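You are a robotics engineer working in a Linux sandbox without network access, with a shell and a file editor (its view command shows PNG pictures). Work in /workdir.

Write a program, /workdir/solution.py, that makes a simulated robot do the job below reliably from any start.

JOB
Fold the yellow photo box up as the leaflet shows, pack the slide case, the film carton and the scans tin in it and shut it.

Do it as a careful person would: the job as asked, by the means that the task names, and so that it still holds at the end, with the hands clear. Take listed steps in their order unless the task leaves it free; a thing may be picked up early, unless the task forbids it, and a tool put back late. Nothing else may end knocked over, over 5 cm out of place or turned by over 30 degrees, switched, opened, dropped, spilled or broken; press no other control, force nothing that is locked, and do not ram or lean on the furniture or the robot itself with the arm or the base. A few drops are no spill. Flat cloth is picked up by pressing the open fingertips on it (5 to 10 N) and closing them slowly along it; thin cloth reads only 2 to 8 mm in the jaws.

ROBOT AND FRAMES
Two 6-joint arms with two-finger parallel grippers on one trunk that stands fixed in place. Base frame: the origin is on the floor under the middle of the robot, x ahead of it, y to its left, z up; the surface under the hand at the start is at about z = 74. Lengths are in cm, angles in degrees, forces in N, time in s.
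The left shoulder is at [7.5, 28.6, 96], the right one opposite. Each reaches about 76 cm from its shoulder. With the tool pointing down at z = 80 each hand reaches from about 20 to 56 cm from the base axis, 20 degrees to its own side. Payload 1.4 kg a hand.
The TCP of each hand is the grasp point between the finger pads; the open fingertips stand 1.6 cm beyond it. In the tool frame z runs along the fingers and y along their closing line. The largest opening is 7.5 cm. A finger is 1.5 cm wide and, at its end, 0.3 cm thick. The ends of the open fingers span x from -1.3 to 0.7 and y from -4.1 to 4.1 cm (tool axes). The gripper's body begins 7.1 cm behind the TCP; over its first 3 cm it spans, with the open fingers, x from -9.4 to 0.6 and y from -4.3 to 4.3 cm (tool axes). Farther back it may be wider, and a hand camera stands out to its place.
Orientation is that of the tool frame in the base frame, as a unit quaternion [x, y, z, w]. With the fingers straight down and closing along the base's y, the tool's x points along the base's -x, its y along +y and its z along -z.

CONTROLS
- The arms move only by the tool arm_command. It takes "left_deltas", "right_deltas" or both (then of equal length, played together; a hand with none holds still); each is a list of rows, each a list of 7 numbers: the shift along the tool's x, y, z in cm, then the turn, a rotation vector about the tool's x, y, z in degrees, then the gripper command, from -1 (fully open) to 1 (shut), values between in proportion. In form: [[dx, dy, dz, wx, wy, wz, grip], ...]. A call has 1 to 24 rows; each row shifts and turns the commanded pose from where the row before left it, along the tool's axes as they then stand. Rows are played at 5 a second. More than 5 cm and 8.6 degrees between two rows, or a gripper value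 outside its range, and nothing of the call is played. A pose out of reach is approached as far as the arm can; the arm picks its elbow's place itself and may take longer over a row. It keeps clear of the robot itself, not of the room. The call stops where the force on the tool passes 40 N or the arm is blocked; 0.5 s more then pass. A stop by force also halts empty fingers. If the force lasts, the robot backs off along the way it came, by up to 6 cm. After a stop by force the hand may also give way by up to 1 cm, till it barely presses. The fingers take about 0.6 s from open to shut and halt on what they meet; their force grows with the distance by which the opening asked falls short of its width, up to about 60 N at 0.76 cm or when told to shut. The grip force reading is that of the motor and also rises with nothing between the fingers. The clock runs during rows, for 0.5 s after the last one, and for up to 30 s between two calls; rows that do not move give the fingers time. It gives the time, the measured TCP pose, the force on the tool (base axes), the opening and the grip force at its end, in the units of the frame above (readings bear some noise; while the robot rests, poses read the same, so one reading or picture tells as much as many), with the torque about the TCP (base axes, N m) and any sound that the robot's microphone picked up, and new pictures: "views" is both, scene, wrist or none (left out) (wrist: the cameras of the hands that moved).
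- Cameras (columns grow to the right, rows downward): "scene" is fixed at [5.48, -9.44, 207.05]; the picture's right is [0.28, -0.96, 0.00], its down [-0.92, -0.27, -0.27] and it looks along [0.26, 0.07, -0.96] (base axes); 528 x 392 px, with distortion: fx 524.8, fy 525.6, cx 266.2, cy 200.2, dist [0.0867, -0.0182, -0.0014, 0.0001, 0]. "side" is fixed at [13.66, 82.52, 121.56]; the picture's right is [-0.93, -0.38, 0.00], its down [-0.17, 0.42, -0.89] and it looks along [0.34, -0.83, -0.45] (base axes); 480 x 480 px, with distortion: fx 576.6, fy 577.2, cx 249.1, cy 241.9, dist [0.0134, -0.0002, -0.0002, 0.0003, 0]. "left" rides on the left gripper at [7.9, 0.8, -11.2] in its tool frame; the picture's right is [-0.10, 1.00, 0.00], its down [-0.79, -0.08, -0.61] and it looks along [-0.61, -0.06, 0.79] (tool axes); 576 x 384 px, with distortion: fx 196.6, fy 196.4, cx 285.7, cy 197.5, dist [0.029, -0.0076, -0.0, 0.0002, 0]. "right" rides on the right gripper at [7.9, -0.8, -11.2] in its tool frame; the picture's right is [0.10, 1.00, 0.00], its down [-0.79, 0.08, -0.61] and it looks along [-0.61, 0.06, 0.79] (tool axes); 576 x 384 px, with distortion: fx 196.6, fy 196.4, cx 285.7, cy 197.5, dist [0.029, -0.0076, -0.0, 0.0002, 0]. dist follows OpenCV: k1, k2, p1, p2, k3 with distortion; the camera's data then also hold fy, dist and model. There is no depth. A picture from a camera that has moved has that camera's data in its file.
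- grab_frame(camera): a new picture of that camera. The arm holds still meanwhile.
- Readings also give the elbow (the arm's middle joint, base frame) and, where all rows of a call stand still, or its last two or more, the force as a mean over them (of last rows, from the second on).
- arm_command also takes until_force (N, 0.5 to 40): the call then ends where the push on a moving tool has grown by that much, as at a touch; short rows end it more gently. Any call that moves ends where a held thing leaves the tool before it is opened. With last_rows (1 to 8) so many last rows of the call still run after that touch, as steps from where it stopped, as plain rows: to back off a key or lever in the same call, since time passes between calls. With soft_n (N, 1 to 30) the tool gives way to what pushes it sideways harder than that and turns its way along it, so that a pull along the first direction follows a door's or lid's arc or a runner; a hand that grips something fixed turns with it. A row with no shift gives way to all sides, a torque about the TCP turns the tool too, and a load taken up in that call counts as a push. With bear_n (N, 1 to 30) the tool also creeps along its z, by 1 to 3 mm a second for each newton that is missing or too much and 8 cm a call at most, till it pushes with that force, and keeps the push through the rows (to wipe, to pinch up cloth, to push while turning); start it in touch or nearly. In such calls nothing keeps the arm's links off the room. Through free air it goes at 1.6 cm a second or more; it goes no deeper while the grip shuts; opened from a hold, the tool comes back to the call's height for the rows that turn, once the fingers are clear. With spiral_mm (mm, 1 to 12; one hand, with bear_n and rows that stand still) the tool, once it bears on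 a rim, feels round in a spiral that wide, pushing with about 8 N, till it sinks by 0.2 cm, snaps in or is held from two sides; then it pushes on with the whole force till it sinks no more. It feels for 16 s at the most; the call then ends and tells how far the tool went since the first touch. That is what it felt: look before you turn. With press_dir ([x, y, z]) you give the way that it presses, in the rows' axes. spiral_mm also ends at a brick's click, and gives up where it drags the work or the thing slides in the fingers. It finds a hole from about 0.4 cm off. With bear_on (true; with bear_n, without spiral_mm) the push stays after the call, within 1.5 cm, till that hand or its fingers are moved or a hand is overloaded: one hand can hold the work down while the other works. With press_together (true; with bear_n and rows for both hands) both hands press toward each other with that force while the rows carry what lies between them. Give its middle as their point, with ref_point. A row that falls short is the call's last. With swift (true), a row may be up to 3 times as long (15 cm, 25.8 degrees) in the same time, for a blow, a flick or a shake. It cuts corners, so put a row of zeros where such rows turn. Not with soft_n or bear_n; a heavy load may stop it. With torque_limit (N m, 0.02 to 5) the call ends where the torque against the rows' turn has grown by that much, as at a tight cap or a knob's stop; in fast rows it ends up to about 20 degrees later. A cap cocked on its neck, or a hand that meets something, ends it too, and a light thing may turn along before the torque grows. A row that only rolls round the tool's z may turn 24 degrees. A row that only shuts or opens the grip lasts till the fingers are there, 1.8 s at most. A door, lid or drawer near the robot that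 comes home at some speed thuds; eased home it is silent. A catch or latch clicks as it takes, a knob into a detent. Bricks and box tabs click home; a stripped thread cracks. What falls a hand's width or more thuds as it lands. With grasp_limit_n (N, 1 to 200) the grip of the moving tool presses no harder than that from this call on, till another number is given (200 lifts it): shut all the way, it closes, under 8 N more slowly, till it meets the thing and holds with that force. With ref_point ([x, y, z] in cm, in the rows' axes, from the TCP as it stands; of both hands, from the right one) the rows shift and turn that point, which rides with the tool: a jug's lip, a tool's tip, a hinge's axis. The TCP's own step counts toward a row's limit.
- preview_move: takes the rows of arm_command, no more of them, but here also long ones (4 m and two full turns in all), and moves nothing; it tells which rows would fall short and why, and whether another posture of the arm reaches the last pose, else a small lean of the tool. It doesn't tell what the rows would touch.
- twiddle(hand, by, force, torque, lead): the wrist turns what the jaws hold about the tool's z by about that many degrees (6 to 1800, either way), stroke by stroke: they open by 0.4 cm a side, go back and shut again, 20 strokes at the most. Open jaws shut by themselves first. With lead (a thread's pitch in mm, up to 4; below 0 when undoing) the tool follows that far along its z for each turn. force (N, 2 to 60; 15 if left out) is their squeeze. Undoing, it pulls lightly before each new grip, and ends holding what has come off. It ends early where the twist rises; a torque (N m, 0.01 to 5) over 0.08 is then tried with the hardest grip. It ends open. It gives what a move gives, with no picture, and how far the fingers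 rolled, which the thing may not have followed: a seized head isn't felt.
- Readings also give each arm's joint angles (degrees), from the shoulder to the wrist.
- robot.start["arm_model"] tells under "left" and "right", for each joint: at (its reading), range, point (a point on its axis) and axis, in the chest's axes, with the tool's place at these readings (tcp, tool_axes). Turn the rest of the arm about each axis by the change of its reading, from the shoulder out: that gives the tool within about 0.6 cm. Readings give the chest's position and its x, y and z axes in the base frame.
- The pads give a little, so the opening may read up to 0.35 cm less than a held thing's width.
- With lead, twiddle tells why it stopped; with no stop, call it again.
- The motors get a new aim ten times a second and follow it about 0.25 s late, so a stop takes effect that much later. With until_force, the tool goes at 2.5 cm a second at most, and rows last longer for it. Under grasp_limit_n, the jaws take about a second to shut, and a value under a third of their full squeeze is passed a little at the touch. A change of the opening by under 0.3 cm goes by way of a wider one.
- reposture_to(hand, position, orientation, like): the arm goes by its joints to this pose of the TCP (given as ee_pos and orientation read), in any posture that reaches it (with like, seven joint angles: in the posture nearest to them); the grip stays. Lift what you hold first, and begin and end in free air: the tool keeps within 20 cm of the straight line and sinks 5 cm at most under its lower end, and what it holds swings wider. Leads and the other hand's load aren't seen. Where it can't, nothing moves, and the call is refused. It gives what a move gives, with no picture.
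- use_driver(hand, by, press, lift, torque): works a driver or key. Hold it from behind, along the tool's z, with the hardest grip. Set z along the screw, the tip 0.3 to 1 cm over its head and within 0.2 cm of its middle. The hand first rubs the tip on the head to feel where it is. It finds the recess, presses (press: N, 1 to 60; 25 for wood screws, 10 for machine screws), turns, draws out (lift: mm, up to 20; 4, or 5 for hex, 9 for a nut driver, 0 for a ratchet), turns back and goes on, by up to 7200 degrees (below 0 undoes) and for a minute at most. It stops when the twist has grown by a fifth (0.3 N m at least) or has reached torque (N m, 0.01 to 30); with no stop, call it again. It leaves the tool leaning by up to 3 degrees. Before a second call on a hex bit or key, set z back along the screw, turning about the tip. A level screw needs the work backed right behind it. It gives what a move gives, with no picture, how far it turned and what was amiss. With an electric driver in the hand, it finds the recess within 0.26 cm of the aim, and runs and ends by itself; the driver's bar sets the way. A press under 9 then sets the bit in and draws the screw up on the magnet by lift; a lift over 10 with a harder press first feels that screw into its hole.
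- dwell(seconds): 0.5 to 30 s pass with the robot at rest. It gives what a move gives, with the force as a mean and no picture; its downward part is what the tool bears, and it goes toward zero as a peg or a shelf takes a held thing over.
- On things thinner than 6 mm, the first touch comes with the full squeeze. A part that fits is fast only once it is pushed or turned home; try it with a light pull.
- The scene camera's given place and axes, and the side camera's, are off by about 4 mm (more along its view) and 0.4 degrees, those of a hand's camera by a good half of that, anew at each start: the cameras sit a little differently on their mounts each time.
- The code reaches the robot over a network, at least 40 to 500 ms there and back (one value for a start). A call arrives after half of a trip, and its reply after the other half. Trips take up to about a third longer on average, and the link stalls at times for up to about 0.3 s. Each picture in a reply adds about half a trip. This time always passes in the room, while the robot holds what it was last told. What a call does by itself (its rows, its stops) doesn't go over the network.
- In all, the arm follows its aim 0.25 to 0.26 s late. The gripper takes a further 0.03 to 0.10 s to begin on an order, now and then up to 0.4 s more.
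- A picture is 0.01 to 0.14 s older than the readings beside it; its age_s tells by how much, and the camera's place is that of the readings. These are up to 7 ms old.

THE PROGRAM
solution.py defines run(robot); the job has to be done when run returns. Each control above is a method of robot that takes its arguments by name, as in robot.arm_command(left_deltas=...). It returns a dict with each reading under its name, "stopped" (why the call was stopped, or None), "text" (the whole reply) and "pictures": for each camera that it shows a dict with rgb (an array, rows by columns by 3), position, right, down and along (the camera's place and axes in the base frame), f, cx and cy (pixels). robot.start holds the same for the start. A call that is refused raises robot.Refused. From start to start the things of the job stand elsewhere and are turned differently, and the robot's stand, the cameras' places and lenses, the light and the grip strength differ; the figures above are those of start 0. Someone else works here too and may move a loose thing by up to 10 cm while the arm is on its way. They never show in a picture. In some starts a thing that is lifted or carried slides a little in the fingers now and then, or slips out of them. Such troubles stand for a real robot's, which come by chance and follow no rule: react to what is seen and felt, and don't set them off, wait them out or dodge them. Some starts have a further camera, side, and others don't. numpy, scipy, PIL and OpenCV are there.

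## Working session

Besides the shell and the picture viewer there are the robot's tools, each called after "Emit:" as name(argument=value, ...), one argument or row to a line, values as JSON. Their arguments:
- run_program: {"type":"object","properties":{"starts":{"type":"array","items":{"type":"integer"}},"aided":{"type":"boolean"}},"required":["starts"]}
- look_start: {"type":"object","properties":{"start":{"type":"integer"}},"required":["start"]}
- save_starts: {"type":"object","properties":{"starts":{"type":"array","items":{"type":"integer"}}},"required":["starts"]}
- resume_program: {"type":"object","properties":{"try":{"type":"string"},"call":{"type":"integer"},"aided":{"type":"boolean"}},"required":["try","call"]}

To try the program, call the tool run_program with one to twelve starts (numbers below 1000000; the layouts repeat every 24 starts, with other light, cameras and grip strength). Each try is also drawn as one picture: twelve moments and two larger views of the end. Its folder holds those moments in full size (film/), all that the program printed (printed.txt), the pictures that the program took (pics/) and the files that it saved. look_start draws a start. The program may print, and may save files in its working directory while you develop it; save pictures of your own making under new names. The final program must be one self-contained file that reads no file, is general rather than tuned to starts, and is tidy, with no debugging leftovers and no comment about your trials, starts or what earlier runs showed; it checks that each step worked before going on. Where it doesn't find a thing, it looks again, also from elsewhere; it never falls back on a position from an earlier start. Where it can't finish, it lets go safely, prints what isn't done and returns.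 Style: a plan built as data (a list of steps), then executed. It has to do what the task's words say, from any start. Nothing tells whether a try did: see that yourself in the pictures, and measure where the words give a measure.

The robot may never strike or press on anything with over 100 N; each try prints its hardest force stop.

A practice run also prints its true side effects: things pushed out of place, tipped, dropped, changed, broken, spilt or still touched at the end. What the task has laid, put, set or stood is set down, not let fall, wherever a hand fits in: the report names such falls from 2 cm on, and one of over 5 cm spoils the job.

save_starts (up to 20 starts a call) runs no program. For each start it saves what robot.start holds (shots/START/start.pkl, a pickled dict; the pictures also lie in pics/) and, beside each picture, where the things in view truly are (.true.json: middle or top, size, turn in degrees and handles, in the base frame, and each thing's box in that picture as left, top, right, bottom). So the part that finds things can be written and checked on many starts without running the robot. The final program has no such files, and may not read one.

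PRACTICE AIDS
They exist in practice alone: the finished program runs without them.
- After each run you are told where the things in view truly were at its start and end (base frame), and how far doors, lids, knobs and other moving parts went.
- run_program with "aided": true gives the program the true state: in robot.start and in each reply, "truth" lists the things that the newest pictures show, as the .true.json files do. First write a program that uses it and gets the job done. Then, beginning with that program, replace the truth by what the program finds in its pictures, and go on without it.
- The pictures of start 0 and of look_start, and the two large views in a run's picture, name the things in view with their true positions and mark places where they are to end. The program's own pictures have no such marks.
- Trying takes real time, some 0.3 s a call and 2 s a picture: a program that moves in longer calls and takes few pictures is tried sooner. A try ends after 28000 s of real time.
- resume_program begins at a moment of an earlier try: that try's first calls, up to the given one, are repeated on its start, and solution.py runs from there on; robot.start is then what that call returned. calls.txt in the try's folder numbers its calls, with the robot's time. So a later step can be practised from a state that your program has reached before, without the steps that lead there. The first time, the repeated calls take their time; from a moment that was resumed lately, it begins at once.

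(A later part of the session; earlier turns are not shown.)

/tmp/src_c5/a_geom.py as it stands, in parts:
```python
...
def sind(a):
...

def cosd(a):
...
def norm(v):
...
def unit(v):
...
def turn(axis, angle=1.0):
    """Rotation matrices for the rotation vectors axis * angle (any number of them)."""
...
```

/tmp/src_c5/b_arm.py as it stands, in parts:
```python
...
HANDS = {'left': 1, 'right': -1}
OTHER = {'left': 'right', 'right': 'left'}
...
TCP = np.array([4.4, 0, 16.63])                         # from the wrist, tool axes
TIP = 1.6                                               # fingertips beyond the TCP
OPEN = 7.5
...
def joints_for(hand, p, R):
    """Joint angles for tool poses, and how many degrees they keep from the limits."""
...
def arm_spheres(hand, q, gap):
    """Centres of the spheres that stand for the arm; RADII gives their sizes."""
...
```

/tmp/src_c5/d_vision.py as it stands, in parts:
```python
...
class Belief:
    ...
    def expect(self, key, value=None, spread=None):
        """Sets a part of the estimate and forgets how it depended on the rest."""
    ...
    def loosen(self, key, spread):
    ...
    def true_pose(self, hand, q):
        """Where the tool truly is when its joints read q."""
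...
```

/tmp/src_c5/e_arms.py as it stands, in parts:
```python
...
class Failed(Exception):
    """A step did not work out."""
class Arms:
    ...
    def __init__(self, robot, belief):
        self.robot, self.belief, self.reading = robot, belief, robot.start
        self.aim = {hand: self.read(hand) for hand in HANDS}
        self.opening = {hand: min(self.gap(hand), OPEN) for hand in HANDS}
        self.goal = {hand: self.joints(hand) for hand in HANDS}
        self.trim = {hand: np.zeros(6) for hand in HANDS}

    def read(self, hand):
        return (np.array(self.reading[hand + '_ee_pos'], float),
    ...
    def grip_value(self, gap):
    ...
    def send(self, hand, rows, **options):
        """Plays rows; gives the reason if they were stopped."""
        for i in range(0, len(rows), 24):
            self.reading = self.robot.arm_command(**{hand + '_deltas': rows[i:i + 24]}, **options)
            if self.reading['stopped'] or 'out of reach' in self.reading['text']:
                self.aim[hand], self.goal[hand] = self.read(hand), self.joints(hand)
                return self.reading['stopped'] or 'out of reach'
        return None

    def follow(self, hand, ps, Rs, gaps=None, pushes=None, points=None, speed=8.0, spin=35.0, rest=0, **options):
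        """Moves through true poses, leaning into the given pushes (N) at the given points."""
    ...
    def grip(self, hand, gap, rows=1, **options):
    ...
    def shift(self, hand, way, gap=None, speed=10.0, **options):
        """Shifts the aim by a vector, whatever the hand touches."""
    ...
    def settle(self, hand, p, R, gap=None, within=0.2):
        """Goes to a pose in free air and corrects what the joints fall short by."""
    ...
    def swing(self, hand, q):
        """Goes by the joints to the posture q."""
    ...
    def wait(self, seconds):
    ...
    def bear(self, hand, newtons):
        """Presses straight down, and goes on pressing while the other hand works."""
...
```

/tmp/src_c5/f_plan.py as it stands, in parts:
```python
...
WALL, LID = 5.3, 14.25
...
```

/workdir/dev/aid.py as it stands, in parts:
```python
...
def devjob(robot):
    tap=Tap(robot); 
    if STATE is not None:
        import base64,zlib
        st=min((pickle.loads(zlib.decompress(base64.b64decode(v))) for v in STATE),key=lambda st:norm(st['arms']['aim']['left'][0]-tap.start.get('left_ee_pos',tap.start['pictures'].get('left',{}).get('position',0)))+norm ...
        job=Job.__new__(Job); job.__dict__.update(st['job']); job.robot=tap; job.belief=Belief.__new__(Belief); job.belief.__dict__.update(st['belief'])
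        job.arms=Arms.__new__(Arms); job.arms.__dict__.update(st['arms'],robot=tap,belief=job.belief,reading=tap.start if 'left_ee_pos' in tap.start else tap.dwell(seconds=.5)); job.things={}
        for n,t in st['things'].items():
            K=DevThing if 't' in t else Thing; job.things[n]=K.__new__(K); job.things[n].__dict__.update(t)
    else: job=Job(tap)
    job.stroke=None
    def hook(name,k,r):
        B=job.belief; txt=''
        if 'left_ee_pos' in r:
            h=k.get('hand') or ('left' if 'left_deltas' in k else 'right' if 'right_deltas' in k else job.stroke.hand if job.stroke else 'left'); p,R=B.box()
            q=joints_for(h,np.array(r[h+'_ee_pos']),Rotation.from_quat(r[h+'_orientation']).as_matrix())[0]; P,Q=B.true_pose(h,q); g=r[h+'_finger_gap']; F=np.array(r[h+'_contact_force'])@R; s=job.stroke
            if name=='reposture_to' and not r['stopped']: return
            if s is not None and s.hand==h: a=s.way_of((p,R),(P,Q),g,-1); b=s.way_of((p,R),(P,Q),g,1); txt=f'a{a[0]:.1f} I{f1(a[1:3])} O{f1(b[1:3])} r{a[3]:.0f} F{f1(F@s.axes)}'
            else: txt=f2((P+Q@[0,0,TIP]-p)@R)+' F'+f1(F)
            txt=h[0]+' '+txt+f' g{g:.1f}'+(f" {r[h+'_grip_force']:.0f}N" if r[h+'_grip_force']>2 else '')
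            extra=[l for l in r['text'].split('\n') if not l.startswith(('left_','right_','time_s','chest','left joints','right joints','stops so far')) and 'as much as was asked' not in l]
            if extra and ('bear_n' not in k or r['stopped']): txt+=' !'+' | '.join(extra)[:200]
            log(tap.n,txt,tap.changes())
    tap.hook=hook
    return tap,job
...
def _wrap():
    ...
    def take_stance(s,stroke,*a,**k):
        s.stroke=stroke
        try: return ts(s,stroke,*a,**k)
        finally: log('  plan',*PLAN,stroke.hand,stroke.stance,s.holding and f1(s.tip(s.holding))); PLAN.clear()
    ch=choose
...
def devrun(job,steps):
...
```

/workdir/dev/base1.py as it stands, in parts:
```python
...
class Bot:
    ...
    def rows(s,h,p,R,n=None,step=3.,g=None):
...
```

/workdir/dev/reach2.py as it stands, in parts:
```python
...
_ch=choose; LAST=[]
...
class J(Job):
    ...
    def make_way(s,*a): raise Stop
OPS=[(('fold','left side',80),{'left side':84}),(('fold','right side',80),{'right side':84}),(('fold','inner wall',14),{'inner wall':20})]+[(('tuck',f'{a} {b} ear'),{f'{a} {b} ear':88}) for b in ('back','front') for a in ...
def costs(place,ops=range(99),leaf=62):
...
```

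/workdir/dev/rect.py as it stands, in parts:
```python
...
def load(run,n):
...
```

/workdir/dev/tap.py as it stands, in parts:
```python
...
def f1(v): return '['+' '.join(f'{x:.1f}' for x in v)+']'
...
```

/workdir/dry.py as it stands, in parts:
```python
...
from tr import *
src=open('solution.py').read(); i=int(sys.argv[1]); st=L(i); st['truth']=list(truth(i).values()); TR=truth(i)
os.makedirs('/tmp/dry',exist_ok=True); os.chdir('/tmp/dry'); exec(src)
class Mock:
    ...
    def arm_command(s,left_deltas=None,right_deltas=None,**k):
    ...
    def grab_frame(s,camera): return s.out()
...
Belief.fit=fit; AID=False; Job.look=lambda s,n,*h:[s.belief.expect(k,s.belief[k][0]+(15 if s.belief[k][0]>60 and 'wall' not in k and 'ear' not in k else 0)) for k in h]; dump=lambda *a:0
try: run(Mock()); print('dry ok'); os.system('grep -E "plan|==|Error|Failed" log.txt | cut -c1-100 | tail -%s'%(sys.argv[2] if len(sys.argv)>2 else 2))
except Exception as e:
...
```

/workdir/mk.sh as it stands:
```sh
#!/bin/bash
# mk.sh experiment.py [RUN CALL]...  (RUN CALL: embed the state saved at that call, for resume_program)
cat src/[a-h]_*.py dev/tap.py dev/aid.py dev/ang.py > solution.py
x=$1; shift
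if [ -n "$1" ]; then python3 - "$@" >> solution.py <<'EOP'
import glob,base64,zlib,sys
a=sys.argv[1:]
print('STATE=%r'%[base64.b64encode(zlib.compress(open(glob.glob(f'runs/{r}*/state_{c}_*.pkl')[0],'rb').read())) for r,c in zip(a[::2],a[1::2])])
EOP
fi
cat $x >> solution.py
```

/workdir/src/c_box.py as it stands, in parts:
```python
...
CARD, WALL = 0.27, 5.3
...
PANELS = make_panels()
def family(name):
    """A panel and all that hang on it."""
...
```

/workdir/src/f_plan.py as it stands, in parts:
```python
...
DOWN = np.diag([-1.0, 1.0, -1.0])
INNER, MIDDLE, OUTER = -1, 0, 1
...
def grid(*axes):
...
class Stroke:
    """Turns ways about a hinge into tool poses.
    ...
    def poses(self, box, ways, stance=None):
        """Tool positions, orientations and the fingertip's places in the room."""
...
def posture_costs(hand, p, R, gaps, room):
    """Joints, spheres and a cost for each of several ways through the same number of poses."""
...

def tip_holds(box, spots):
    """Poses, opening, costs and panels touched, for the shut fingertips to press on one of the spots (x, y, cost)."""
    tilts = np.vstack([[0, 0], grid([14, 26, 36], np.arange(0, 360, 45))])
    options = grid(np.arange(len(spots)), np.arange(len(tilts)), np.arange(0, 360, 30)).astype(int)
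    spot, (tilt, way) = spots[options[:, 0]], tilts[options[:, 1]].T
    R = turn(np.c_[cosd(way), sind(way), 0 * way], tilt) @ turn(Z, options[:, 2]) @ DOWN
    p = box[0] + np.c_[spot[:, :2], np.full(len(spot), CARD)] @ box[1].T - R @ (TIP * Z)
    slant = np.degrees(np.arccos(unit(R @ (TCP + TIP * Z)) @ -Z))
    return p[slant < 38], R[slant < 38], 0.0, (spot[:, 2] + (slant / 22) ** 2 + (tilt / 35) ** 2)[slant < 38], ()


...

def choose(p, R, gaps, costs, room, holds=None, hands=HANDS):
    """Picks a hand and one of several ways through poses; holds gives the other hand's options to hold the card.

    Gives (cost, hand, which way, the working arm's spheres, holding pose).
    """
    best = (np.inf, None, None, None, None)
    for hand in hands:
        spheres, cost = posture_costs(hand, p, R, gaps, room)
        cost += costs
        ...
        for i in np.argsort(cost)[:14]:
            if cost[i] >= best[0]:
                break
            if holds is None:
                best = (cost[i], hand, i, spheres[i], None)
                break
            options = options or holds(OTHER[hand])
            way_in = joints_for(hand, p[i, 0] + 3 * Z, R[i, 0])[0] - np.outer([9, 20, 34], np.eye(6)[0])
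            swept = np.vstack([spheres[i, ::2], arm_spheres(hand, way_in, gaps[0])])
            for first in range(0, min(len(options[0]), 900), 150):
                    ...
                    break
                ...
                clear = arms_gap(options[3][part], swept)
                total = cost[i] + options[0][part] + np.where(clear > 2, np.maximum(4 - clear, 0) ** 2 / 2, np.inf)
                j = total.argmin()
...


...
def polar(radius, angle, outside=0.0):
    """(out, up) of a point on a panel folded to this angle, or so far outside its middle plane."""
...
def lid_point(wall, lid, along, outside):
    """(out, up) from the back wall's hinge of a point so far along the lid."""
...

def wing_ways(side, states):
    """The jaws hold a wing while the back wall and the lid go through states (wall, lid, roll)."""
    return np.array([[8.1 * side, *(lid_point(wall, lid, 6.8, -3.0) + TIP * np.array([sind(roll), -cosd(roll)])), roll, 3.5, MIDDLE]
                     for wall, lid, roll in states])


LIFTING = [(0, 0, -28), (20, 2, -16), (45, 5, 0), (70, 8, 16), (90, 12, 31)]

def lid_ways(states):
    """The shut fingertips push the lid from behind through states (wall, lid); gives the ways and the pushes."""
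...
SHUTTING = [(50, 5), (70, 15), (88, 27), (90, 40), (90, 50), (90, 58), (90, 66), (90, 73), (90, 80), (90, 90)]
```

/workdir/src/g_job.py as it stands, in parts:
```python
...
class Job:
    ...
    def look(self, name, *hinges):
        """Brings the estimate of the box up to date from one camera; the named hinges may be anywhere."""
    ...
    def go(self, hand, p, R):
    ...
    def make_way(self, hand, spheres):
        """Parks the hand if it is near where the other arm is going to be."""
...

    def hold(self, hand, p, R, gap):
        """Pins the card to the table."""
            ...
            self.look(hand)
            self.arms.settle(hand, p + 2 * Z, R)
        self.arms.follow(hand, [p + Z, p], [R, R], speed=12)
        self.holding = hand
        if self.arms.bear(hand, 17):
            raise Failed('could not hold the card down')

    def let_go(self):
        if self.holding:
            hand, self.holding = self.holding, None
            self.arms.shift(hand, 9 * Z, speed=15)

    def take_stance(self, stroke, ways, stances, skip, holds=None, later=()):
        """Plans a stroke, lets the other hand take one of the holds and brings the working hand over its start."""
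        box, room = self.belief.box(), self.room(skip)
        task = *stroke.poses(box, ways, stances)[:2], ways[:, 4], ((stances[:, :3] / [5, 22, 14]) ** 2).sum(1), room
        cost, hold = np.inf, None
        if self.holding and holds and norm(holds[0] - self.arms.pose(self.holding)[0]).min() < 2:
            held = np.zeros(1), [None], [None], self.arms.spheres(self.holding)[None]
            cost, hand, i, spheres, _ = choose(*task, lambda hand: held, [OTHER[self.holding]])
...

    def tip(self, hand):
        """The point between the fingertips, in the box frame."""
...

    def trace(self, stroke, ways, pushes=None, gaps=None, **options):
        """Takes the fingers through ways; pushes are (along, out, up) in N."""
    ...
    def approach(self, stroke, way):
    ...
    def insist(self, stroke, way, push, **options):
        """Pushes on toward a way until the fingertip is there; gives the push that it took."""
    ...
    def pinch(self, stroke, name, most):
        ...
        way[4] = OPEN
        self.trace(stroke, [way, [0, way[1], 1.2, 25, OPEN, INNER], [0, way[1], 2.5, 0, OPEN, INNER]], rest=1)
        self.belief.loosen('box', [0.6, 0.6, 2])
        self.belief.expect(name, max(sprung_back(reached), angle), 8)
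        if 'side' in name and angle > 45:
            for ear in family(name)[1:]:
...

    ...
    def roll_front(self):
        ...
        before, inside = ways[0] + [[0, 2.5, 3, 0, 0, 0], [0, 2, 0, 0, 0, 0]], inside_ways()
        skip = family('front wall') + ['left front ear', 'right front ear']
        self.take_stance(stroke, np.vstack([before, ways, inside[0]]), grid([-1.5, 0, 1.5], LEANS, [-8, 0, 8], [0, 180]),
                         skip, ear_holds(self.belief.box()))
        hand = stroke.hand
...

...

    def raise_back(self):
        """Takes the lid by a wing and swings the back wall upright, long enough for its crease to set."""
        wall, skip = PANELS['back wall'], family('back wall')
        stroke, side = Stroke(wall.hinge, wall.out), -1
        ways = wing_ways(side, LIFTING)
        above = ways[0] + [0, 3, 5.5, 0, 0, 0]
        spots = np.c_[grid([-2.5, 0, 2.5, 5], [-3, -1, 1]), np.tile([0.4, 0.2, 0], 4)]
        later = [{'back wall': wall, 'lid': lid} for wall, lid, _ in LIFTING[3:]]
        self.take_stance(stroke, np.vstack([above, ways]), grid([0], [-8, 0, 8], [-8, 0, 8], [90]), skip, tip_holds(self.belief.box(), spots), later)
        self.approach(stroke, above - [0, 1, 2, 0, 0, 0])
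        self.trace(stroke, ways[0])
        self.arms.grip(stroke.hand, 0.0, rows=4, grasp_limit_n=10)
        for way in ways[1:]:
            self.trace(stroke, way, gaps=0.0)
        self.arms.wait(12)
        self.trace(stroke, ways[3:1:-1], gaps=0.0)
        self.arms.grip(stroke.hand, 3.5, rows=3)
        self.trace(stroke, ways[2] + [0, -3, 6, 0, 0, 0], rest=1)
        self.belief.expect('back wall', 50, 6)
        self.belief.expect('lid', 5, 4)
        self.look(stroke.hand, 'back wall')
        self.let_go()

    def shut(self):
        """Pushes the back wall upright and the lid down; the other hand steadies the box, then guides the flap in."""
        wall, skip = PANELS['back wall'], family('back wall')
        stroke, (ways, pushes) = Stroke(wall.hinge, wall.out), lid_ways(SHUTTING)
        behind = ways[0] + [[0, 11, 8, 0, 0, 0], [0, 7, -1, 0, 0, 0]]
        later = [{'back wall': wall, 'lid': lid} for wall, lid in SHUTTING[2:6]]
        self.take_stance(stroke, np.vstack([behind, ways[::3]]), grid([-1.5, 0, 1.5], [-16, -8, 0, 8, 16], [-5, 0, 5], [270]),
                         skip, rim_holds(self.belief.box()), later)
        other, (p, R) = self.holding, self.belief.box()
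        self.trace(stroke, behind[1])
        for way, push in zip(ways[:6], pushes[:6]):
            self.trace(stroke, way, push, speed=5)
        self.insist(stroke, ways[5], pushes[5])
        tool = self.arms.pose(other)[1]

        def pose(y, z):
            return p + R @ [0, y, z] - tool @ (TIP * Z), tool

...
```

```bash
cd /workdir && python3 - <<'EOP'
f=open('src/f_plan.py').read()
i,j=f.index('def tip_holds('),f.index('def choose(')
f=f[:i]+'''class Holds:
    """Tool poses that keep the box in place, their costs, the opening, the panels touched and the manner."""

    def __init__(self, box, spots, R, contact, costs, gap=0.0, touched=(), manner='bear'):
        self.R = box[1] @ R
        self.p = box[0] + spots @ box[1].T - self.R @ contact
        self.costs, self.gap, self.touched, self.manner = costs, gap, touched, manner

    def options(self, hand, room):
        """The costs, poses and spheres of those that the hand can take, the cheapest first."""
        spheres, cost = posture_costs(hand, self.p[:, None], self.R[:, None], self.gap, room)
        cost += self.costs
        order = np.argsort(cost)[:np.isfinite(cost).sum()]
        return cost[order], self.p[order], self.R[order], spheres[order, 0]


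FRONT = family('front wall') + ['left front ear', 'right front ear']


def tip_holds(box, spots):
    """The shut fingertips press on one of the spots (x, y, cost)."""
    tilts = np.vstack([[0, 0], grid([14, 26, 36], np.arange(0, 360, 45))])
    options = grid(np.arange(len(spots)), np.arange(len(tilts)), np.arange(0, 360, 30)).astype(int)
    spot, (tilt, way) = spots[options[:, 0]], tilts[options[:, 1]].T
    R = turn(np.c_[cosd(way), sind(way), 0 * way], tilt) @ turn(Z, options[:, 2]) @ DOWN
    slant = np.degrees(np.arccos(unit(R @ (TCP + TIP * Z)) @ -Z))
    costs, steep = spot[:, 2] + (slant / 22) ** 2 + (tilt / 35) ** 2, slant < 38
    return Holds(box, spot[steep] * [1, 1, 0] + CARD * Z, box[1].T @ R[steep], TIP * Z, costs[steep])


def ear_holds(box):
    """The slanting edges of the open fingers press on both back ears."""
    tilts = np.array([28.0, 33, 38])
    return Holds(box, np.array([0, 7.7, 5.4]), turn(X, -tilts) @ turn(Z, 90) @ DOWN, np.array([-3.1, 0, -0.5]),
                 ((tilts - 35) / 8) ** 2, OPEN, ['left back ear', 'right back ear'])


def wall_holds(box):
    """The jaws take the front wall."""
    x, lean, twist = grid([-4, 0, 4], [-30, -15, 0, 15, 30], [0, 180]).T
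    return Holds(box, np.outer(x, X) + [0, -7.3, 3.8], turn(Y, lean) @ DOWN @ turn(Z, twist), np.zeros(3),
                 (lean / 25) ** 2 + (x / 8) ** 2, 3.5, FRONT, 'clamp')


def rim_holds(box):
    """The shut fingertips lean on the top of the front wall, the wrist well out."""
    tilt, lean = grid([32, 38], [-20, -10, 0, 10, 20]).T
    return Holds(box, np.array([0, -7.1, WALL + CARD]), turn(X, tilt) @ turn(Y, lean) @ DOWN @ turn(Z, 90), np.array([-0.9, 0, TIP]),
                 (lean / 20) ** 2, 0.0, FRONT, 'lean')


'''+f[j:]
f=f.replace("np.where(clear > 2, np.maximum(4 - clear, 0) ** 2 / 2, np.inf)","np.where(clear > 3, np.maximum(5 - clear, 0) ** 2 / 2, np.inf)")
f=f.replace("LIFTING = [(0, 0, -28), (20, 2, -16), (45, 5, 0), (70, 8, 16), (90, 12, 31)]","LIFTING = [(0, 0, -33), (22, 1, -10), (44, 2, 12), (64, 3, 27), (80, 5, 30), (93, 6, 31)]")
f=f.replace("[8.1 * side,","[-8.1,").replace("def wing_ways(side, states):","def wing_ways(states):").replace("The jaws hold a wing while","The jaws hold the left wing while")
open('src/f_plan.py','w').write(f)

e=open('src/e_arms.py').read()
e=e.replace('''        self.trim = {hand: np.zeros(6) for hand in HANDS}
''','''        self.trim = {hand: np.zeros(6) for hand in HANDS}
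        self.leaning = set()
''')
e=e.replace('''            self.reading = self.robot.arm_command(**{hand + '_deltas': rows[i:i + 24]}, **options)
''','''            deltas = {other + '_deltas': [[0.0] * 6 + [self.grip_value(self.opening[other])]] * len(rows[i:i + 24])
                      for other in self.leaning}
            self.reading = self.robot.arm_command(**{**deltas, hand + '_deltas': rows[i:i + 24]}, **options)
''')
open('src/e_arms.py','w').write(e)

g=open('src/g_job.py').read()
i,j=g.index('    def hold(self'),g.index('    def tip(self')
g=g[:i]+'''    def hold(self, hand, p, R, holds):
        """Keeps the box in place for the other hand."""
        self.make_way(OTHER[hand], arm_spheres(hand, joints_for(hand, p + np.outer([0, 7], Z), R)[0], holds.gap))
        self.go(hand, p + 7 * Z, R)
        self.arms.grip(hand, holds.gap, rows=3, grasp_limit_n=25)
        if holds.touched:
            (p0, R0), _ = self.belief.box(), self.look(hand)
            p1, R1 = self.belief.box()
            p, R = p1 + R1 @ R0.T @ (p - p0), R1 @ R0.T @ R
            self.arms.settle(hand, p + (4 if holds.manner == 'clamp' else 2) * Z, R)
        self.arms.follow(hand, [p + Z, p], [R, R], speed=12)
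        self.holding = hand, holds.manner
        if holds.manner == 'clamp':
            stopped = self.arms.grip(hand, 0.0, rows=5)
        elif holds.manner == 'lean':
            stopped = self.arms.follow(hand, p, R, pushes=-10 * Z, points=p + R @ (TIP * Z), rest=1)
            self.arms.leaning.add(hand)
        else:
            stopped = self.arms.bear(hand, 17)
        if stopped:
            raise Failed('could not hold the box')

    def let_go(self):
        if self.holding:
            (hand, manner), self.holding = self.holding, None
            if manner == 'clamp':
                self.arms.grip(hand, 3.5, rows=3)
            self.arms.shift(hand, 9 * Z, speed=15)
            self.arms.leaning.discard(hand)

    def take_stance(self, stroke, ways, stances, skip, holds=None, later=()):
        """Plans a stroke, lets the other hand take one of the holds and brings the working hand over its start."""
        box, room = self.belief.box(), self.room(skip)
        task = *stroke.poses(box, ways, stances)[:2], ways[:, 4], ((stances[:, :3] / [5, 22, 14]) ** 2).sum(1), room
        cost, hold = np.inf, None
        if self.holding and holds and norm(holds.p - self.arms.pose(self.holding[0])[0]).min() < 2:
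            held = np.zeros(1), [None], [None], self.arms.spheres(self.holding[0])[None]
            cost, hand, i, spheres, _ = choose(*task, lambda hand: held, [OTHER[self.holding[0]]])
        if cost > 3:
            self.let_go()
            room = self.room(holds.touched if holds else (), later)
            cost, hand, i, spheres, hold = choose(*task, holds and (lambda hand: holds.options(hand, room)))
        if hand is None:
            raise Failed('out of reach')
        stroke.hand, stroke.stance = hand, stances[i]
        if hold:
            self.hold(OTHER[hand], *hold, holds)
        elif not self.holding:
            self.make_way(OTHER[hand], spheres)
        p, R, _ = stroke.poses(self.belief.box(), ways[0])
        self.go(hand, p[0], R[0])
        self.arms.grip(hand, ways[0, 4], rows=3, grasp_limit_n=30)
        self.look(hand)

'''+g[j:]
g=g.replace('''[0, way[1], 2.5, 0, OPEN, INNER]], rest=1)
''','''[0, way[1], 2.5, 0, OPEN, INNER]], rest=1)
        if stopped:
            self.arms.swing(stroke.hand, self.arms.goal[stroke.hand])
''')
g=g.replace("        skip = family('front wall') + ['left front ear', 'right front ear']\n","").replace("                         skip, ear_holds","                         FRONT, ear_holds")
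i=g.index('    def raise_back(self):')
g=g[:i]+'''    def raise_back(self):
        """Takes the lid by a wing and swings the back wall upright, long enough for its crease to set."""
        stroke, ways = Stroke(PANELS['back wall'].hinge, PANELS['back wall'].out), wing_ways(LIFTING)
        above = ways[0] + [0, 3.5, 5.5, 0, 0, 0]
        later = [{'back wall': wall, 'lid': lid} for wall, lid, _ in LIFTING[3:]]
        self.take_stance(stroke, np.vstack([above, ways]), grid([0], [0], [-6, 0, 6], [90]), family('back wall'),
                         wall_holds(self.belief.box()), later)
        self.approach(stroke, above - [0, 1, 1.5, 0, 0, 0])
        self.trace(stroke, ways[0])
        self.arms.grip(stroke.hand, 0.0, rows=4, grasp_limit_n=10)
        for way in ways[1:]:
            self.trace(stroke, way, gaps=0.0)
        self.arms.wait(15)
        self.arms.grip(stroke.hand, 3.5, rows=4)
        self.belief.expect('back wall', 50, 6)
        self.belief.expect('lid', 3, 4)
        self.trace(stroke, ways[-1] + [0, 0, 3, -10, 0, 0], rest=1)
        self.let_go()
        self.belief.loosen('box', [0.5, 0.5, 2])
        self.look(stroke.hand, 'back wall')

    def shut(self):
        """Pushes the back wall upright and the lid down; the other hand steadies the box, then guides the flap in."""
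        stroke, (ways, pushes) = Stroke(PANELS['back wall'].hinge, PANELS['back wall'].out), lid_ways(SHUTTING)
        edge = lid_point(self.belief['back wall'][0], self.belief['lid'][0], 14.25, 0)
        behind = np.array([[0, *(edge + polar(along, 52, 3)), -38, 0, MIDDLE] for along in (4, -6)])
        later = [{'back wall': wall, 'lid': lid} for wall, lid in SHUTTING[2:6]]
        self.take_stance(stroke, np.vstack([behind, ways[::3]]), grid([-1.5, 0, 1.5], [-16, -8, 0, 8, 16], [-5, 0, 5], [270]),
                         family('back wall'), rim_holds(self.belief.box()), later)
        other, (p, R) = self.holding[0], self.belief.box()
        self.trace(stroke, behind[1])
        for way, push in zip(ways[:6], pushes[:6]):
            self.trace(stroke, way, push, speed=5)
        self.insist(stroke, ways[5], pushes[5])
        tool = self.arms.pose(other)[1]

        def pose(y, z):
            return p + R @ [0, y, z] - tool @ (TIP * Z), tool

        self.holding = None
        self.arms.leaning.add(stroke.hand)
        self.arms.follow(other, *pose(-11.5, 9))
        self.arms.follow(other, *pose(-11.5, 11.5))
        self.insist(stroke, ways[6], pushes[6])
        self.robot.grab_frame(camera=other)
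        for y, z, push in ((-9.3, 10.5, 0), (-7.2, 8.4, 2), (-6.2, 7.7, 4)):
            self.arms.follow(other, *pose(y, z), pushes=R @ [0, push, -push / 3], points=p + R @ [0, y, z], speed=4, rest=1)
        self.robot.grab_frame(camera=other)
        self.insist(stroke, ways[7], pushes[7])
        self.insist(stroke, ways[8], pushes[8])
        self.robot.grab_frame(camera=other)
        self.arms.follow(other, *pose(-9, 9.5))
        self.arms.follow(other, *pose(-5, 10))
        self.trace(stroke, ways[9], pushes[9])
        self.arms.follow(other, *pose(-5, 6.0), pushes=-12 * Z, points=p + R @ [0, -5, 5.6], speed=3, rest=2)
        self.trace(stroke, ways[9] + [0, 4, 6, 0, 0, 0])
        self.arms.wait(25)
        self.arms.shift(other, 4 * Z, speed=2)
        self.arms.shift(other, 8 * Z)
        self.arms.leaning.clear()
        self.arms.wait(10)
'''
open('src/g_job.py','w').write(g)
a=open('dev/aid.py').read()
a=a.replace("s.holding and f1(s.tip(s.holding))","s.holding and f1(s.tip(s.holding[0]))")
a=a.replace("job.things={}\n","job.things={}; job.arms.__dict__.setdefault('leaning',set())\n")
a=a.replace("h=k.get('hand') or ('left' if 'left_deltas' in k else 'right' if 'right_deltas' in k else job.stroke.hand if job.stroke else 'left')","mv=[x for x in HANDS if x+'_deltas' in k]; mv=[x for x in mv if len(mv)==1 or np.any(np.array(k[x+'_deltas'])[:,:6])] or mv; h=k.get('hand') or (mv[0] if mv else job.stroke.hand if job.stroke else 'left')")
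a=a.replace("            extra=[l","            if job.arms.leaning: o=OTHER[h]; P,Q=B.true_pose(o,joints_for(o,np.array(r[o+'_ee_pos']),Rotation.from_quat(r[o+'_orientation']).as_matrix())[0]); txt+=' / '+f1((P+Q@[0,0,TIP]-p)@R)+f1(np.array(r[o+'_contact_force'])@R)\n            extra=[l")
open('dev/aid.py','w').write(a)
EOP
sed -i "s/'back wall':50,'lid':5/'back wall':42,'lid':3/" dev/reach2.py
python3 dev/reach2.py "[(38,5,0),(36.9,4.6,4),(38,9,0),(37,6,-4),(42,6,0)]"; ls runs/044*/state*
```

```text
              LS    RS    IW    LBE   RBE   LFE   RFE   RAISE ROLL  LOCK  LW    RW    FLAP  BACK  SHUT
      38,5,0  1.6l  0.7l  0.8l  0.8l  1.2l  1.1r  1.8r  0.7r  0.3r  0.0l  2.6l  0.0l  0.7l   -    3.5l 4s
  36.9,4.6,4  1.3l  0.2l  0.7r  1.0l  1.2l  1.2r  1.9r  0.8r   -    0.0l  1.3l  0.0l  0.7l   -    3.3l 5s
      38,9,0  1.7l  0.2l  0.3l  0.8l  1.3l  2.2r  3.2r  0.6r  0.1r  0.0l  3.5l  0.0l  0.7l   -    4.0l 4s
     37,6,-4  1.6r  0.3l  0.3l  0.8l  1.3l  3.9r  2.1r  0.8r  0.1r  0.0l   -    0.0l  0.7l   -    4.6l 3s
      42,6,0  3.4r  1.8l  1.5l  0.8l  1.4l  1.1r  2.0r  0.6r  0.1r  0.0r   -    0.0l  0.7l   -    2.9l 2s
runs/044_start21/state_208_roll_front.pkl
runs/044_start21/state_217_lock_front.pkl
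runs/044_start21/state_246_fold_left_wing_88_155.pkl
runs/044_start21/state_278_fold_right_wing_88_155.pkl
runs/044_start21/state_302_fold_flap_45_108.pkl
runs/044_start21/state_322_raise_back.pkl
runs/044_start21/state_359_shut.pkl
```

```bash
cd /workdir && python3 dev/why.py "(36.9,4.6,4)" 13;  python3 dev/why.py "(36.9,4.6,4)" 14; python3 dev/why.py "(36.9,4.6,4)" 8
```

```text
left best margin 11.7 feasible 1 of 3
[[ -12.     2.5  143.    40.9   51.4 -100.2   17.8    5. ]
 [  -2.5   12.7  150.1   16.    51.   -88.    24.9    5. ]
 [  20.     1.9  142.3   29.2   75.4  -65.2   32.7    5. ]
 [  38.8   12.6  123.4   48.    94.4  -47.    40.     5. ]
 [  48.7   28.2  103.5   65.2  102.5  -35.4   22.8    5. ]
 [  52.7   36.7   91.3   72.4  102.9  -30.9   15.6    5. ]
 [  55.1   43.4   82.2   76.3  102.5  -28.5   11.7    4.8]]
 holds 10
   0 0.7326157880199424 gap per way [24.0, 19.7, 14.7, 8.2, 1.4, -0.4, -1.0] in 28.036176258822938 all -0.9950506778736536
   1 inf gap per way [83.1, 83.1, 83.1, 83.1, 83.1, 83.1, 83.1] in 26.87989584417432 all 83.13782872697637
   2 inf gap per way [83.1, 83.1, 83.1, 83.1, 83.1, 83.1, 83.1] in 25.785679430362997 all 83.13782872697637
right best margin -140.5 feasible 0 of 3
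['     ', '     ', '     ', '     ', '     ', '     ', '     ', '     ', '     ', '     ', '     ', '     ', '     ', '  -  ', '     ']
left best margin 12.1 feasible 9 of 45
[[-26.3  32.3  97.   75.5  59.3  58.   12.5   5. ]
 [-16.6  37.1 109.8  52.2  55.6  68.7  35.8   5. ]
 [ -7.1  32.7 114.   45.8  53.   79.9  38.1   5. ]
 [ 10.1  29.5 115.4  34.1  51.3 101.7  16.3   4.4]
 [ 12.5  32.7 115.9  28.4  51.4 104.8  13.2   2.5]
 [ 13.4  36.5 116.4  23.5  51.4 105.9  12.1   0.7]]
 holds 2
   25 1.1121318456218319 gap per way [33.1, 26.2, 20.6, 10.9, 9.0, 8.4] in 37.21546632222849 all 8.382167122251994
   24 1.180429685981969 gap per way [33.1, 26.2, 20.7, 10.9, 9.0, 8.4] in 37.24544857915126 all 8.410920298531556
   26 1.7810729402317036 gap per way [32.3, 25.0, 19.5, 9.7, 7.8, 7.2] in 37.1817558932725 all 7.189512635600971
right best margin -281.3 feasible 0 of 45
['     ', '     ', '     ', '     ', '     ', '     ', '     ', '     ', '     ', '     ', '     ', '     ', '     ', '     ', ' 3.3l']
left best margin -24.5 feasible 0 of 162
[[  71.5   84.3   13.8   98.1  131.4 -107.3  -24.5    5. ]
 [  71.3   87.5   13.8   94.8  131.4 -107.5  -18.8    4.3]
 [  70.7   75.7   37.7   82.2  131.6 -108.3    5.8    4.5]
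 [  69.2   57.1   70.2   63.7  131.1 -110.6    7.4    4.3]
 [  67.4   45.8   91.3   46.6  129.6 -113.2    4.8    3.4]
 [  65.9   39.7  105.2   29.1  126.5 -115.     3.     1.7]
 [  64.8   37.6  114.6   13.1  123.2 -115.6    2.4   -0.1]
 [  64.1   36.5  118.7    7.1  122.  -116.     2.     0.2]]
right best margin 52.6 feasible 59 of 162
[[ 10.3  20.8 120.   24.1  56.9  13.6  54.9   5. ]
 [ 11.2  25.2 122.2  17.   57.1  14.6  52.8   5. ]
 [ 14.5  25.4 122.1  14.8  58.1  18.4  52.9   5. ]
 [ 22.6  24.2 118.4  16.8  63.5  26.1  56.6   5. ]
 [ 30.   26.7 112.5  20.4  71.3  31.5  62.5   5. ]
 [ 35.2  30.9 105.9  26.5  80.4  33.9  61.5   5. ]
 [ 38.7  35.8  99.7  32.5  88.6  35.5  55.5   5. ]
 [ 40.4  38.1  96.4  35.4  91.3  36.7  52.6   5. ]]
 holds 0
['     ', '     ', '     ', '     ', '     ', '     ', '     ', '     ', '  -  ', '     ', '     ', '     ', '     ', '     ', '     ']
```

```bash
cd /workdir && sed -i 's/swept = np.vstack(\[spheres\[i, ::2\], /swept = np.vstack([spheres[i, ::-1 - len(gaps) \/\/ 9], /' src/f_plan.py && grep -n "swept =" src/f_plan.py && cat > /tmp/t2.py <<'EOP'
exec(open('dev/reach2.py').read().split("if __name__")[0])
def wall_grips(box):
    x,tilt,lean,twist=grid([-5,0,5.5],[0],[-45,-30,-15,0,15,30,45],[0,180]).T
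    return Holds(box,np.outer(x,X)+[0,-7.3,3.8],turn(X, tilt) @ turn(Y, lean) @ DOWN @ turn(Z, twist),np.zeros(3),(lean/40)**2,3.5,FRONT)
def side_grips(box,s):
    y,tilt,lean,twist=grid([-5,-2],[0,15,30,45],[0],[90,270]).T
    return Holds(box,np.outer(y,Y)+[8.65*s,0,3.8],turn(X, tilt) @ DOWN @ turn(Z, twist),np.zeros(3),(tilt/40)**2,3.5,FRONT+['left side','right side'])
def rims(box):
    x,tilt, lean, twist = grid([-5,0,5],[20,32, 38,45], [-20, -10, 0, 10, 20], [0, 90, 180]).T
    return Holds(box,np.outer(x,X)+[0,-7.3,5.57],turn(X, tilt) @ turn(Y, lean) @ DOWN @ turn(Z, twist),TIP*Z,(lean/20)**2,0.,FRONT)
for place in ((37,5,3),(38,9,0),(35,7,0),(42,7,0),(38,7,15)):
  j=J(place)
  for op,res in OPS[:13]:
    for n,a in res.items(): j.belief.expect(n,a)
  box=j.belief.box(); wall=PANELS['back wall']; stroke=Stroke(wall.hinge,wall.out)
  for last in ((50,2,0),(65,3,10),(80,4,18),(92,5,28)):
   out=[]
   for side in (-1,1):
    L=[(0,0,-28),last]; ways=wing_ways(L)*[-side,1,1,1,1,1]; ways=np.vstack([ways[0]+[0,3,5.5,0,0,0],ways]); st=grid([0],[0],[-4,0,4],[90])
    task=*stroke.poses(box,ways,st)[:2],ways[:,4],((st[:,:3]/[5,22,14])**2).sum(1),j.room(family('back wall'))
    spots=np.c_[grid([-5,-2.5,0,2.5,5], [-3, -1, 1]), np.zeros(15)]
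    for H in (None,tip_holds(box,spots),wall_grips(box),side_grips(box,-side),side_grips(box,side),rims(box)):
        room=H and j.room(H.touched,[{'back wall':last[0],'lid':last[1]}])
        out.append('%4.1f'%_ch(*task,H and (lambda h:H.options(h,room)))[0])
    out.append('|')
   print(place,last,*out)
EOP
python3 /tmp/t2.py
```

```text
139:            swept = np.vstack([spheres[i, ::-1 - len(gaps) // 9], arm_spheres(hand, way_in, gaps[0])])
(37, 5, 3) (50, 2, 0)  0.0  1.0  0.0  0.1  0.6  0.0 |  0.0  1.7  0.4  0.0  0.6  0.0 |
(37, 5, 3) (65, 3, 10)  0.0  5.3  2.0  0.6  2.8  0.0 |  0.0  1.7  1.9  0.0  2.8  0.0 |
(37, 5, 3) (80, 4, 18)  0.0  inf  inf  1.6  inf  0.0 |  1.8  3.6  inf  2.1  inf  1.8 |
(37, 5, 3) (92, 5, 28)  0.2  inf  inf  inf  inf  0.5 |  inf  inf  inf  inf  inf  inf |
(38, 9, 0) (50, 2, 0)  0.1  1.4  0.2  0.2  1.1  0.1 |  0.0  1.7  0.7  0.0  0.6  0.0 |
(38, 9, 0) (65, 3, 10)  0.1  6.1  inf  0.9  4.6  0.1 |  0.0  1.7  1.8  0.0  2.8  0.0 |
(38, 9, 0) (80, 4, 18)  0.1  inf  inf  2.3  inf  0.1 |  0.2  2.0  2.3  0.4  inf  0.2 |
(38, 9, 0) (92, 5, 28)  0.3  inf  inf  inf  inf  1.3 |  inf  inf  inf  inf  inf  inf |
(35, 7, 0) (50, 2, 0)  0.0  1.1  0.0  0.1  1.1  0.0 |  0.0  1.6  1.1  0.0  0.6  0.0 |
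(35, 7, 0) (65, 3, 10)  0.0  4.2  2.3  0.6  3.4  0.0 |  0.0  1.7  1.9  0.0  2.8  0.0 |
(35, 7, 0) (80, 4, 18)  0.0  inf  inf  1.8  inf  0.0 |  0.1  1.8  inf  0.2  inf  0.1 |
(35, 7, 0) (92, 5, 28)  0.0  inf  inf  4.0  inf  1.0 |  inf  inf  inf  inf  inf  inf |
(42, 7, 0) (50, 2, 0)  0.0  0.5  0.0  0.6  0.6  0.0 |  0.0  1.8  0.5  0.0  0.6  0.0 |
(42, 7, 0) (65, 3, 10)  0.0  4.6  inf  0.6  2.8  0.0 |  0.4  2.2  1.0  0.4  3.0  0.4 |
(42, 7, 0) (80, 4, 18)  0.0  inf  inf  1.5  inf  0.0 |  inf  inf  inf  inf  inf  inf |
(42, 7, 0) (92, 5, 28)  0.1  inf  inf  inf  inf  0.7 |  inf  inf  inf  inf  inf  inf |
(38, 7, 15) (50, 2, 0)  0.0  1.1  0.0  0.6  0.7  0.0 |  0.0  2.2  0.1  0.2  0.6  0.0 |
(38, 7, 15) (65, 3, 10)  0.0  inf  inf  0.7  2.8  0.0 |  0.0  2.9  0.6  0.6  1.4  0.0 |
(38, 7, 15) (80, 4, 18)  0.0  inf  inf  0.8  inf  0.0 |  1.4  4.8  2.3  2.7  inf  1.4 |
(38, 7, 15) (92, 5, 28)  1.4  inf  inf  4.4  inf  1.4 |  inf  inf  inf  inf  inf  inf |
```

```bash
cd /workdir && python3 - <<'EOP'
f=open('src/f_plan.py').read()
i,j=f.index('def wall_holds('),f.index('def choose(')
f=f[:i]+'''def rim_holds(box, xs):
    """The shut fingertips lean on the top of the front wall, the wrist well out."""
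    x, tilt, lean, twist = grid(xs, [32, 38], [-20, -10, 0, 10, 20], [0, 90, 180]).T
    R = turn(X, tilt) @ turn(Y, lean) @ DOWN @ turn(Z, twist)
    spots = np.outer(x, X) + [0, -7.2, WALL + CARD] + R @ (0.9 * X) * (twist == 90)[:, None]
    return Holds(box, spots, R, TIP * Z, (lean / 20) ** 2 + (x / 6) ** 2 + (twist != 90), 0.0, FRONT, [0, 4.5, -15])


'''+f[j:]
f=f.replace('''the panels touched and the manner."""''','''the panels touched and any slanting push."""''').replace("touched=(), manner='bear'):","touched=(), push=None):").replace("self.costs, self.gap, self.touched, self.manner = costs, gap, touched, manner","self.costs, self.gap, self.touched, self.push = costs, gap, touched, push")
open('src/f_plan.py','w').write(f)
g=open('src/g_job.py').read()
i,j=g.index("            self.arms.settle(hand, p + (4 if"),g.index('    def take_stance')
g=g[:i]+'''            self.arms.settle(hand, p + 2 * Z, R)
        self.arms.follow(hand, [p + Z, p], [R, R], speed=12)
        self.holding = hand
        if holds.push:
            stopped = self.arms.follow(hand, p, R, pushes=self.belief.box()[1] @ holds.push, points=p + R @ (TIP * Z), rest=1)
            self.arms.leaning.add(hand)
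        else:
            stopped = self.arms.bear(hand, 17)
        if stopped:
            raise Failed('could not hold the box')

    def let_go(self):
        if self.holding:
            hand, self.holding = self.holding, None
            self.arms.shift(hand, 9 * Z, speed=15)
            self.arms.leaning.discard(hand)

'''+g[j:]
g=g.replace('self.holding[0]','self.holding').replace("wall_holds(self.belief.box())","rim_holds(self.belief.box(), [-4, 0, 4])").replace("rim_holds(self.belief.box()), later","rim_holds(self.belief.box(), [0]), later")
open('src/g_job.py','w').write(g)
a=open('dev/aid.py').read()
a=a.replace("s.holding[0]","s.holding")
open('dev/aid.py','w').write(a)
EOP
cat >> dev/reach2.py <<'EOP'
        if LAST[-1][4]: print('      hold',LAST[-1][4][0],LAST[-1][4][1][:,2],LAST[-1][4][1][:,0])
EOP
python3 dev/reach2.py "[(38,5,0),(36.9,4.6,4),(38,9,0),(37,6,-4),(42,6,0)]" "[13]"; python3 dev/reach2.py "[(38,5,0),(36.9,4.6,4),(38,9,0),(37,6,-4),(42,6,0)]"
```

```text
              LS    RS    IW    LBE   RBE   LFE   RFE   RAISE ROLL  LOCK  LW    RW    FLAP  BACK  SHUT
      38,5,0                                                                                2.4l       0s
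      hold [42.5 -2.2 81.3] [-0.3  0.5 -0.8] [-0.   0.8  0.5]
  36.9,4.6,4                                                                                1.6l       0s
      hold [41.7 -2.5 81.4] [-0.2  0.6 -0.8] [-0.1  0.8  0.6]
      38,9,0                                                                                3.9l       0s
      hold [42.5  1.6 81.3] [-0.3  0.6 -0.7] [-0.   0.8  0.6]
     37,6,-4                                                                                3.5l       0s
      hold [41.  -1.7 81.3] [-0.3  0.6 -0.7] [0.1 0.8 0.6]
      42,6,0                                                                                2.4l       0s
      hold [46.5 -1.2 81.3] [-0.3  0.5 -0.8] [-0.   0.8  0.5]
              LS    RS    IW    LBE   RBE   LFE   RFE   RAISE ROLL  LOCK  LW    RW    FLAP  BACK  SHUT
      38,5,0  1.6l  0.7l  0.8l  0.8l  1.2l  1.1r  1.8r  0.7r  0.3r  0.0l  2.6l  0.0l  0.7l  2.4l  3.3l 4s
      hold [38.5 -2.4 81.3] [-0.3  0.6 -0.7] [-0.   0.8  0.6]
  36.9,4.6,4  1.3l  0.2l  0.7r  1.0l  1.2l  1.2r  1.9r  0.8r   -    0.0l  1.3l  0.0l  0.7l  1.6l  3.0l 4s
      hold [37.7 -2.8 81.4] [-0.2  0.6 -0.8] [-0.1  0.8  0.6]
      38,9,0  1.7l  0.2l  0.3l  0.8l  1.3l  2.2r  3.2r  0.6r  0.1r  0.0l  3.5l  0.0l  0.7l  3.9l  3.3l 3s
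      hold [38.3  0.8 80.8] [-0.2  0.6 -0.8] [-1.  -0.1  0.1]
     37,6,-4  1.6r  0.3l  0.3l  0.8l  1.3l  3.9r  2.1r  0.8r  0.1r  0.0l   -    0.0l  0.7l  3.5l  3.3l 3s
      hold [36.7 -2.2 80.8] [-0.1  0.6 -0.8] [-1.  -0.   0.1]
      42,6,0  3.4r  1.8l  1.5l  0.8l  1.4l  1.1r  2.0r  0.6r  0.1r  0.0r   -    0.0l  0.7l  2.4l  2.7l 2s
      hold [42.5 -1.4 81.3] [-0.3  0.6 -0.7] [-0.   0.8  0.6]
```

```bash
cd /workdir && sed -i 's/+ (twist != 90), 0.0, FRONT/+ (twist != 90) \/ 2, 0.0, FRONT/' src/f_plan.py && cat > dev/x3.py <<'EOP'
def run(robot):
    tap,job=devjob(robot)
    devrun(job,[('raise_back',),('shut',)])
    tap.grab_frame(camera='right'); tap.grab_frame(camera='scene')
EOP
./mk.sh dev/x3.py 044_start21 302; cat > /tmp/dry2.py <<'EOP'
# dry run of a resumed experiment
import sys,os,pickle,glob
run_,call=sys.argv[1],int(sys.argv[2])
rec=pickle.load(open(glob.glob(f'runs/{run_}*/rec.pkl')[0],'rb'))
src=open('dry.py').read().replace("i=int(sys.argv[1])","i=21").replace("sys.argv[2] if len(sys.argv)>2 else 2","9")
calls=[l for l in open(glob.glob(f'runs/{run_}*/calls.txt')[0])]
r=rec[len(rec)-1-(len(calls)-call)][1]
src=src.replace("os.makedirs","st.update({k:v for k,v in r.items() if k!='pictures'}); os.makedirs")
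exec(src)
EOP
cp /tmp/dry2.py dry2.py; python3 dry2.py 044 302
```

```text
== raise_back t= 0.0
  plan 1.9/0.0s left [ 0.  0. -6. 90.] [4.0 -8.2 3.1]
== shut t= 32.20000000000001
  plan 3.0/0.0s left [  0.   8.   0. 270.] [0.1 -8.3 3.2]
dry ok
```

Emit:
resume_program(
  try="044_start21",
  call=302,
  aided=true,
)

```text
start 21: the program ran to its end; ended at 709 s after 72 calls; force stops 1, the hardest at 45 N; side effects: none; picture: runs/045_start21/film.png
truly, at the start (base frame, cm): yellow photo box middle [35.6, 9.2, 74.1], turned 19.0 degrees; slide case middle [28.1, -32.3, 75.1], turned -27.0 degrees; yellow photo box inside top [35.5, 9.4, 74.3], turned 19.0 degrees; film carton middle [49.0, -25.3, 75.9], turned -38.0 degrees; scans tin middle [33.6, -20.2, 74.9], turned 90.0 degrees; yellow photo box left side middle [24.9, 5.6, 74.1], turned to -0.0 degrees (shut 90.0, open 0.0); yellow photo box left front ear middle [28.2, -4.1, 74.1], turned to -0.0 degrees (shut 90.0, open 0.0); yellow photo box front wall middle [38.9, -0.5, 74.1], turned to -0.0 degrees (shut 90.0, open 0.0); yellow photo box left back ear middle [21.6, 15.3, 74.1], turned to 0.0 degrees (shut 90.0, open 0.0); yellow photo box wall top middle [39.9, -3.3, 74.1], turned to -0.0 degrees (shut 90.0, open 0.0); yellow photo box inner wall middle [40.9, -6.1, 74.1], turned to -0.0 degrees (shut 90.0, open 0.0); yellow photo box back wall middle [32.2, 19.0, 74.1], turned to -0.0 degrees (shut 90.0, open 0.0); yellow photo box right side middle [46.3, 12.9, 74.1], turned to -0.0 degrees (shut 90.0, open 0.0); yellow photo box right front ear middle [49.6, 3.2, 74.1], turned to -0.0 degrees (shut 90.0, open 0.0); yellow photo box left lid wing middle [19.3,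 25.3, 74.1], turned to 0.0 degrees (shut 90.0, open 0.0); yellow photo box lid middle [29.1, 28.3, 74.1], turned to 0.0 degrees (shut 90.0, open 0.0)
truly, at the end (base frame, cm): yellow photo box middle [37.2, 2.3, 74.1], turned 7.0 degrees; slide case middle [28.1, -32.3, 75.1], turned -27.0 degrees; yellow photo box inside top [37.2, 2.4, 74.3], turned 7.0 degrees; film carton middle [49.0, -25.3, 75.9], turned -38.0 degrees; scans tin middle [33.6, -20.2, 74.9], turned 90.0 degrees; yellow photo box back wall middle [36.3, 10.0, 76.8], turned to 87.6 degrees (shut 90.0, open 0.0); yellow photo box left back ear middle [30.7, 8.9, 76.8], turned to 89.7 degrees (shut 90.0, open 0.0); yellow photo box lid middle [37.1, 3.0, 79.5], turned to 91.7 degrees (shut 90.0, open 0.0); yellow photo box wall top middle [38.1, -5.1, 79.4], turned to 93.8 degrees (shut 90.0, open 0.0); yellow photo box right back ear middle [42.1, 10.2, 76.8], turned to 89.5 degrees (shut 90.0, open 0.0); yellow photo box lid flap middle [38.0, -4.2, 77.4], turned to 87.9 degrees (shut 90.0, open 0.0); yellow photo box inner wall middle [38.0, -4.7, 76.8], turned to 85.4 degrees (shut 90.0, open 0.0); yellow photo box front wall middle [38.1, -5.4, 76.8], turned to 89.5 degrees (shut 90.0, open 0.0); yellow photo box left lid wing middle [29.0, 1.7, 77.5], turned to 88.8 degrees (shut 90.0, open 0.0); yellow photo box right front ear middle [43.8, -4.4, 76.8], turned to 89.6 degrees (shut 90.0, open 0.0); yellow photo box left front ear middle [32.4, -5.7, 76.8], turned to 89.6 degrees (shut 90.0, open 0.0)
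truly, parts that move: yellow photo box left side turns from 90 (shut) to 0 (open) degrees: -0 at the start, -0 to 92 on the way, 89.9 at the end; yellow photo box left front ear turns from 90 (shut) to 0 (open) degrees: -0 at the start, -0 to 93.5 on the way, 89.6 at the end; yellow photo box front wall turns from 90 (shut) to 0 (open) degrees: -0 at the start, -0 to 90.6 on the way, 89.5 at the end; yellow photo box left back ear turns from 90 (shut) to 0 (open) degrees: 0 at the start, 0 to 116.9 on the way, 89.7 at the end; yellow photo box wall top turns from 90 (shut) to 0 (open) degrees: -0 at the start, -0 to 94 on the way, 93.8 at the end; yellow photo box inner wall turns from 90 (shut) to 0 (open) degrees: -0 at the start, -0 to 109.9 on the way, 85.4 at the end; yellow photo box back wall turns from 90 (shut) to 0 (open) degrees: -0 at the start, -0.1 to 90.6 on the way, 87.6 at the end; yellow photo box right side turns from 90 (shut) to 0 (open) degrees: -0 at the start, -0 to 92 on the way, 89.8 at the end
```

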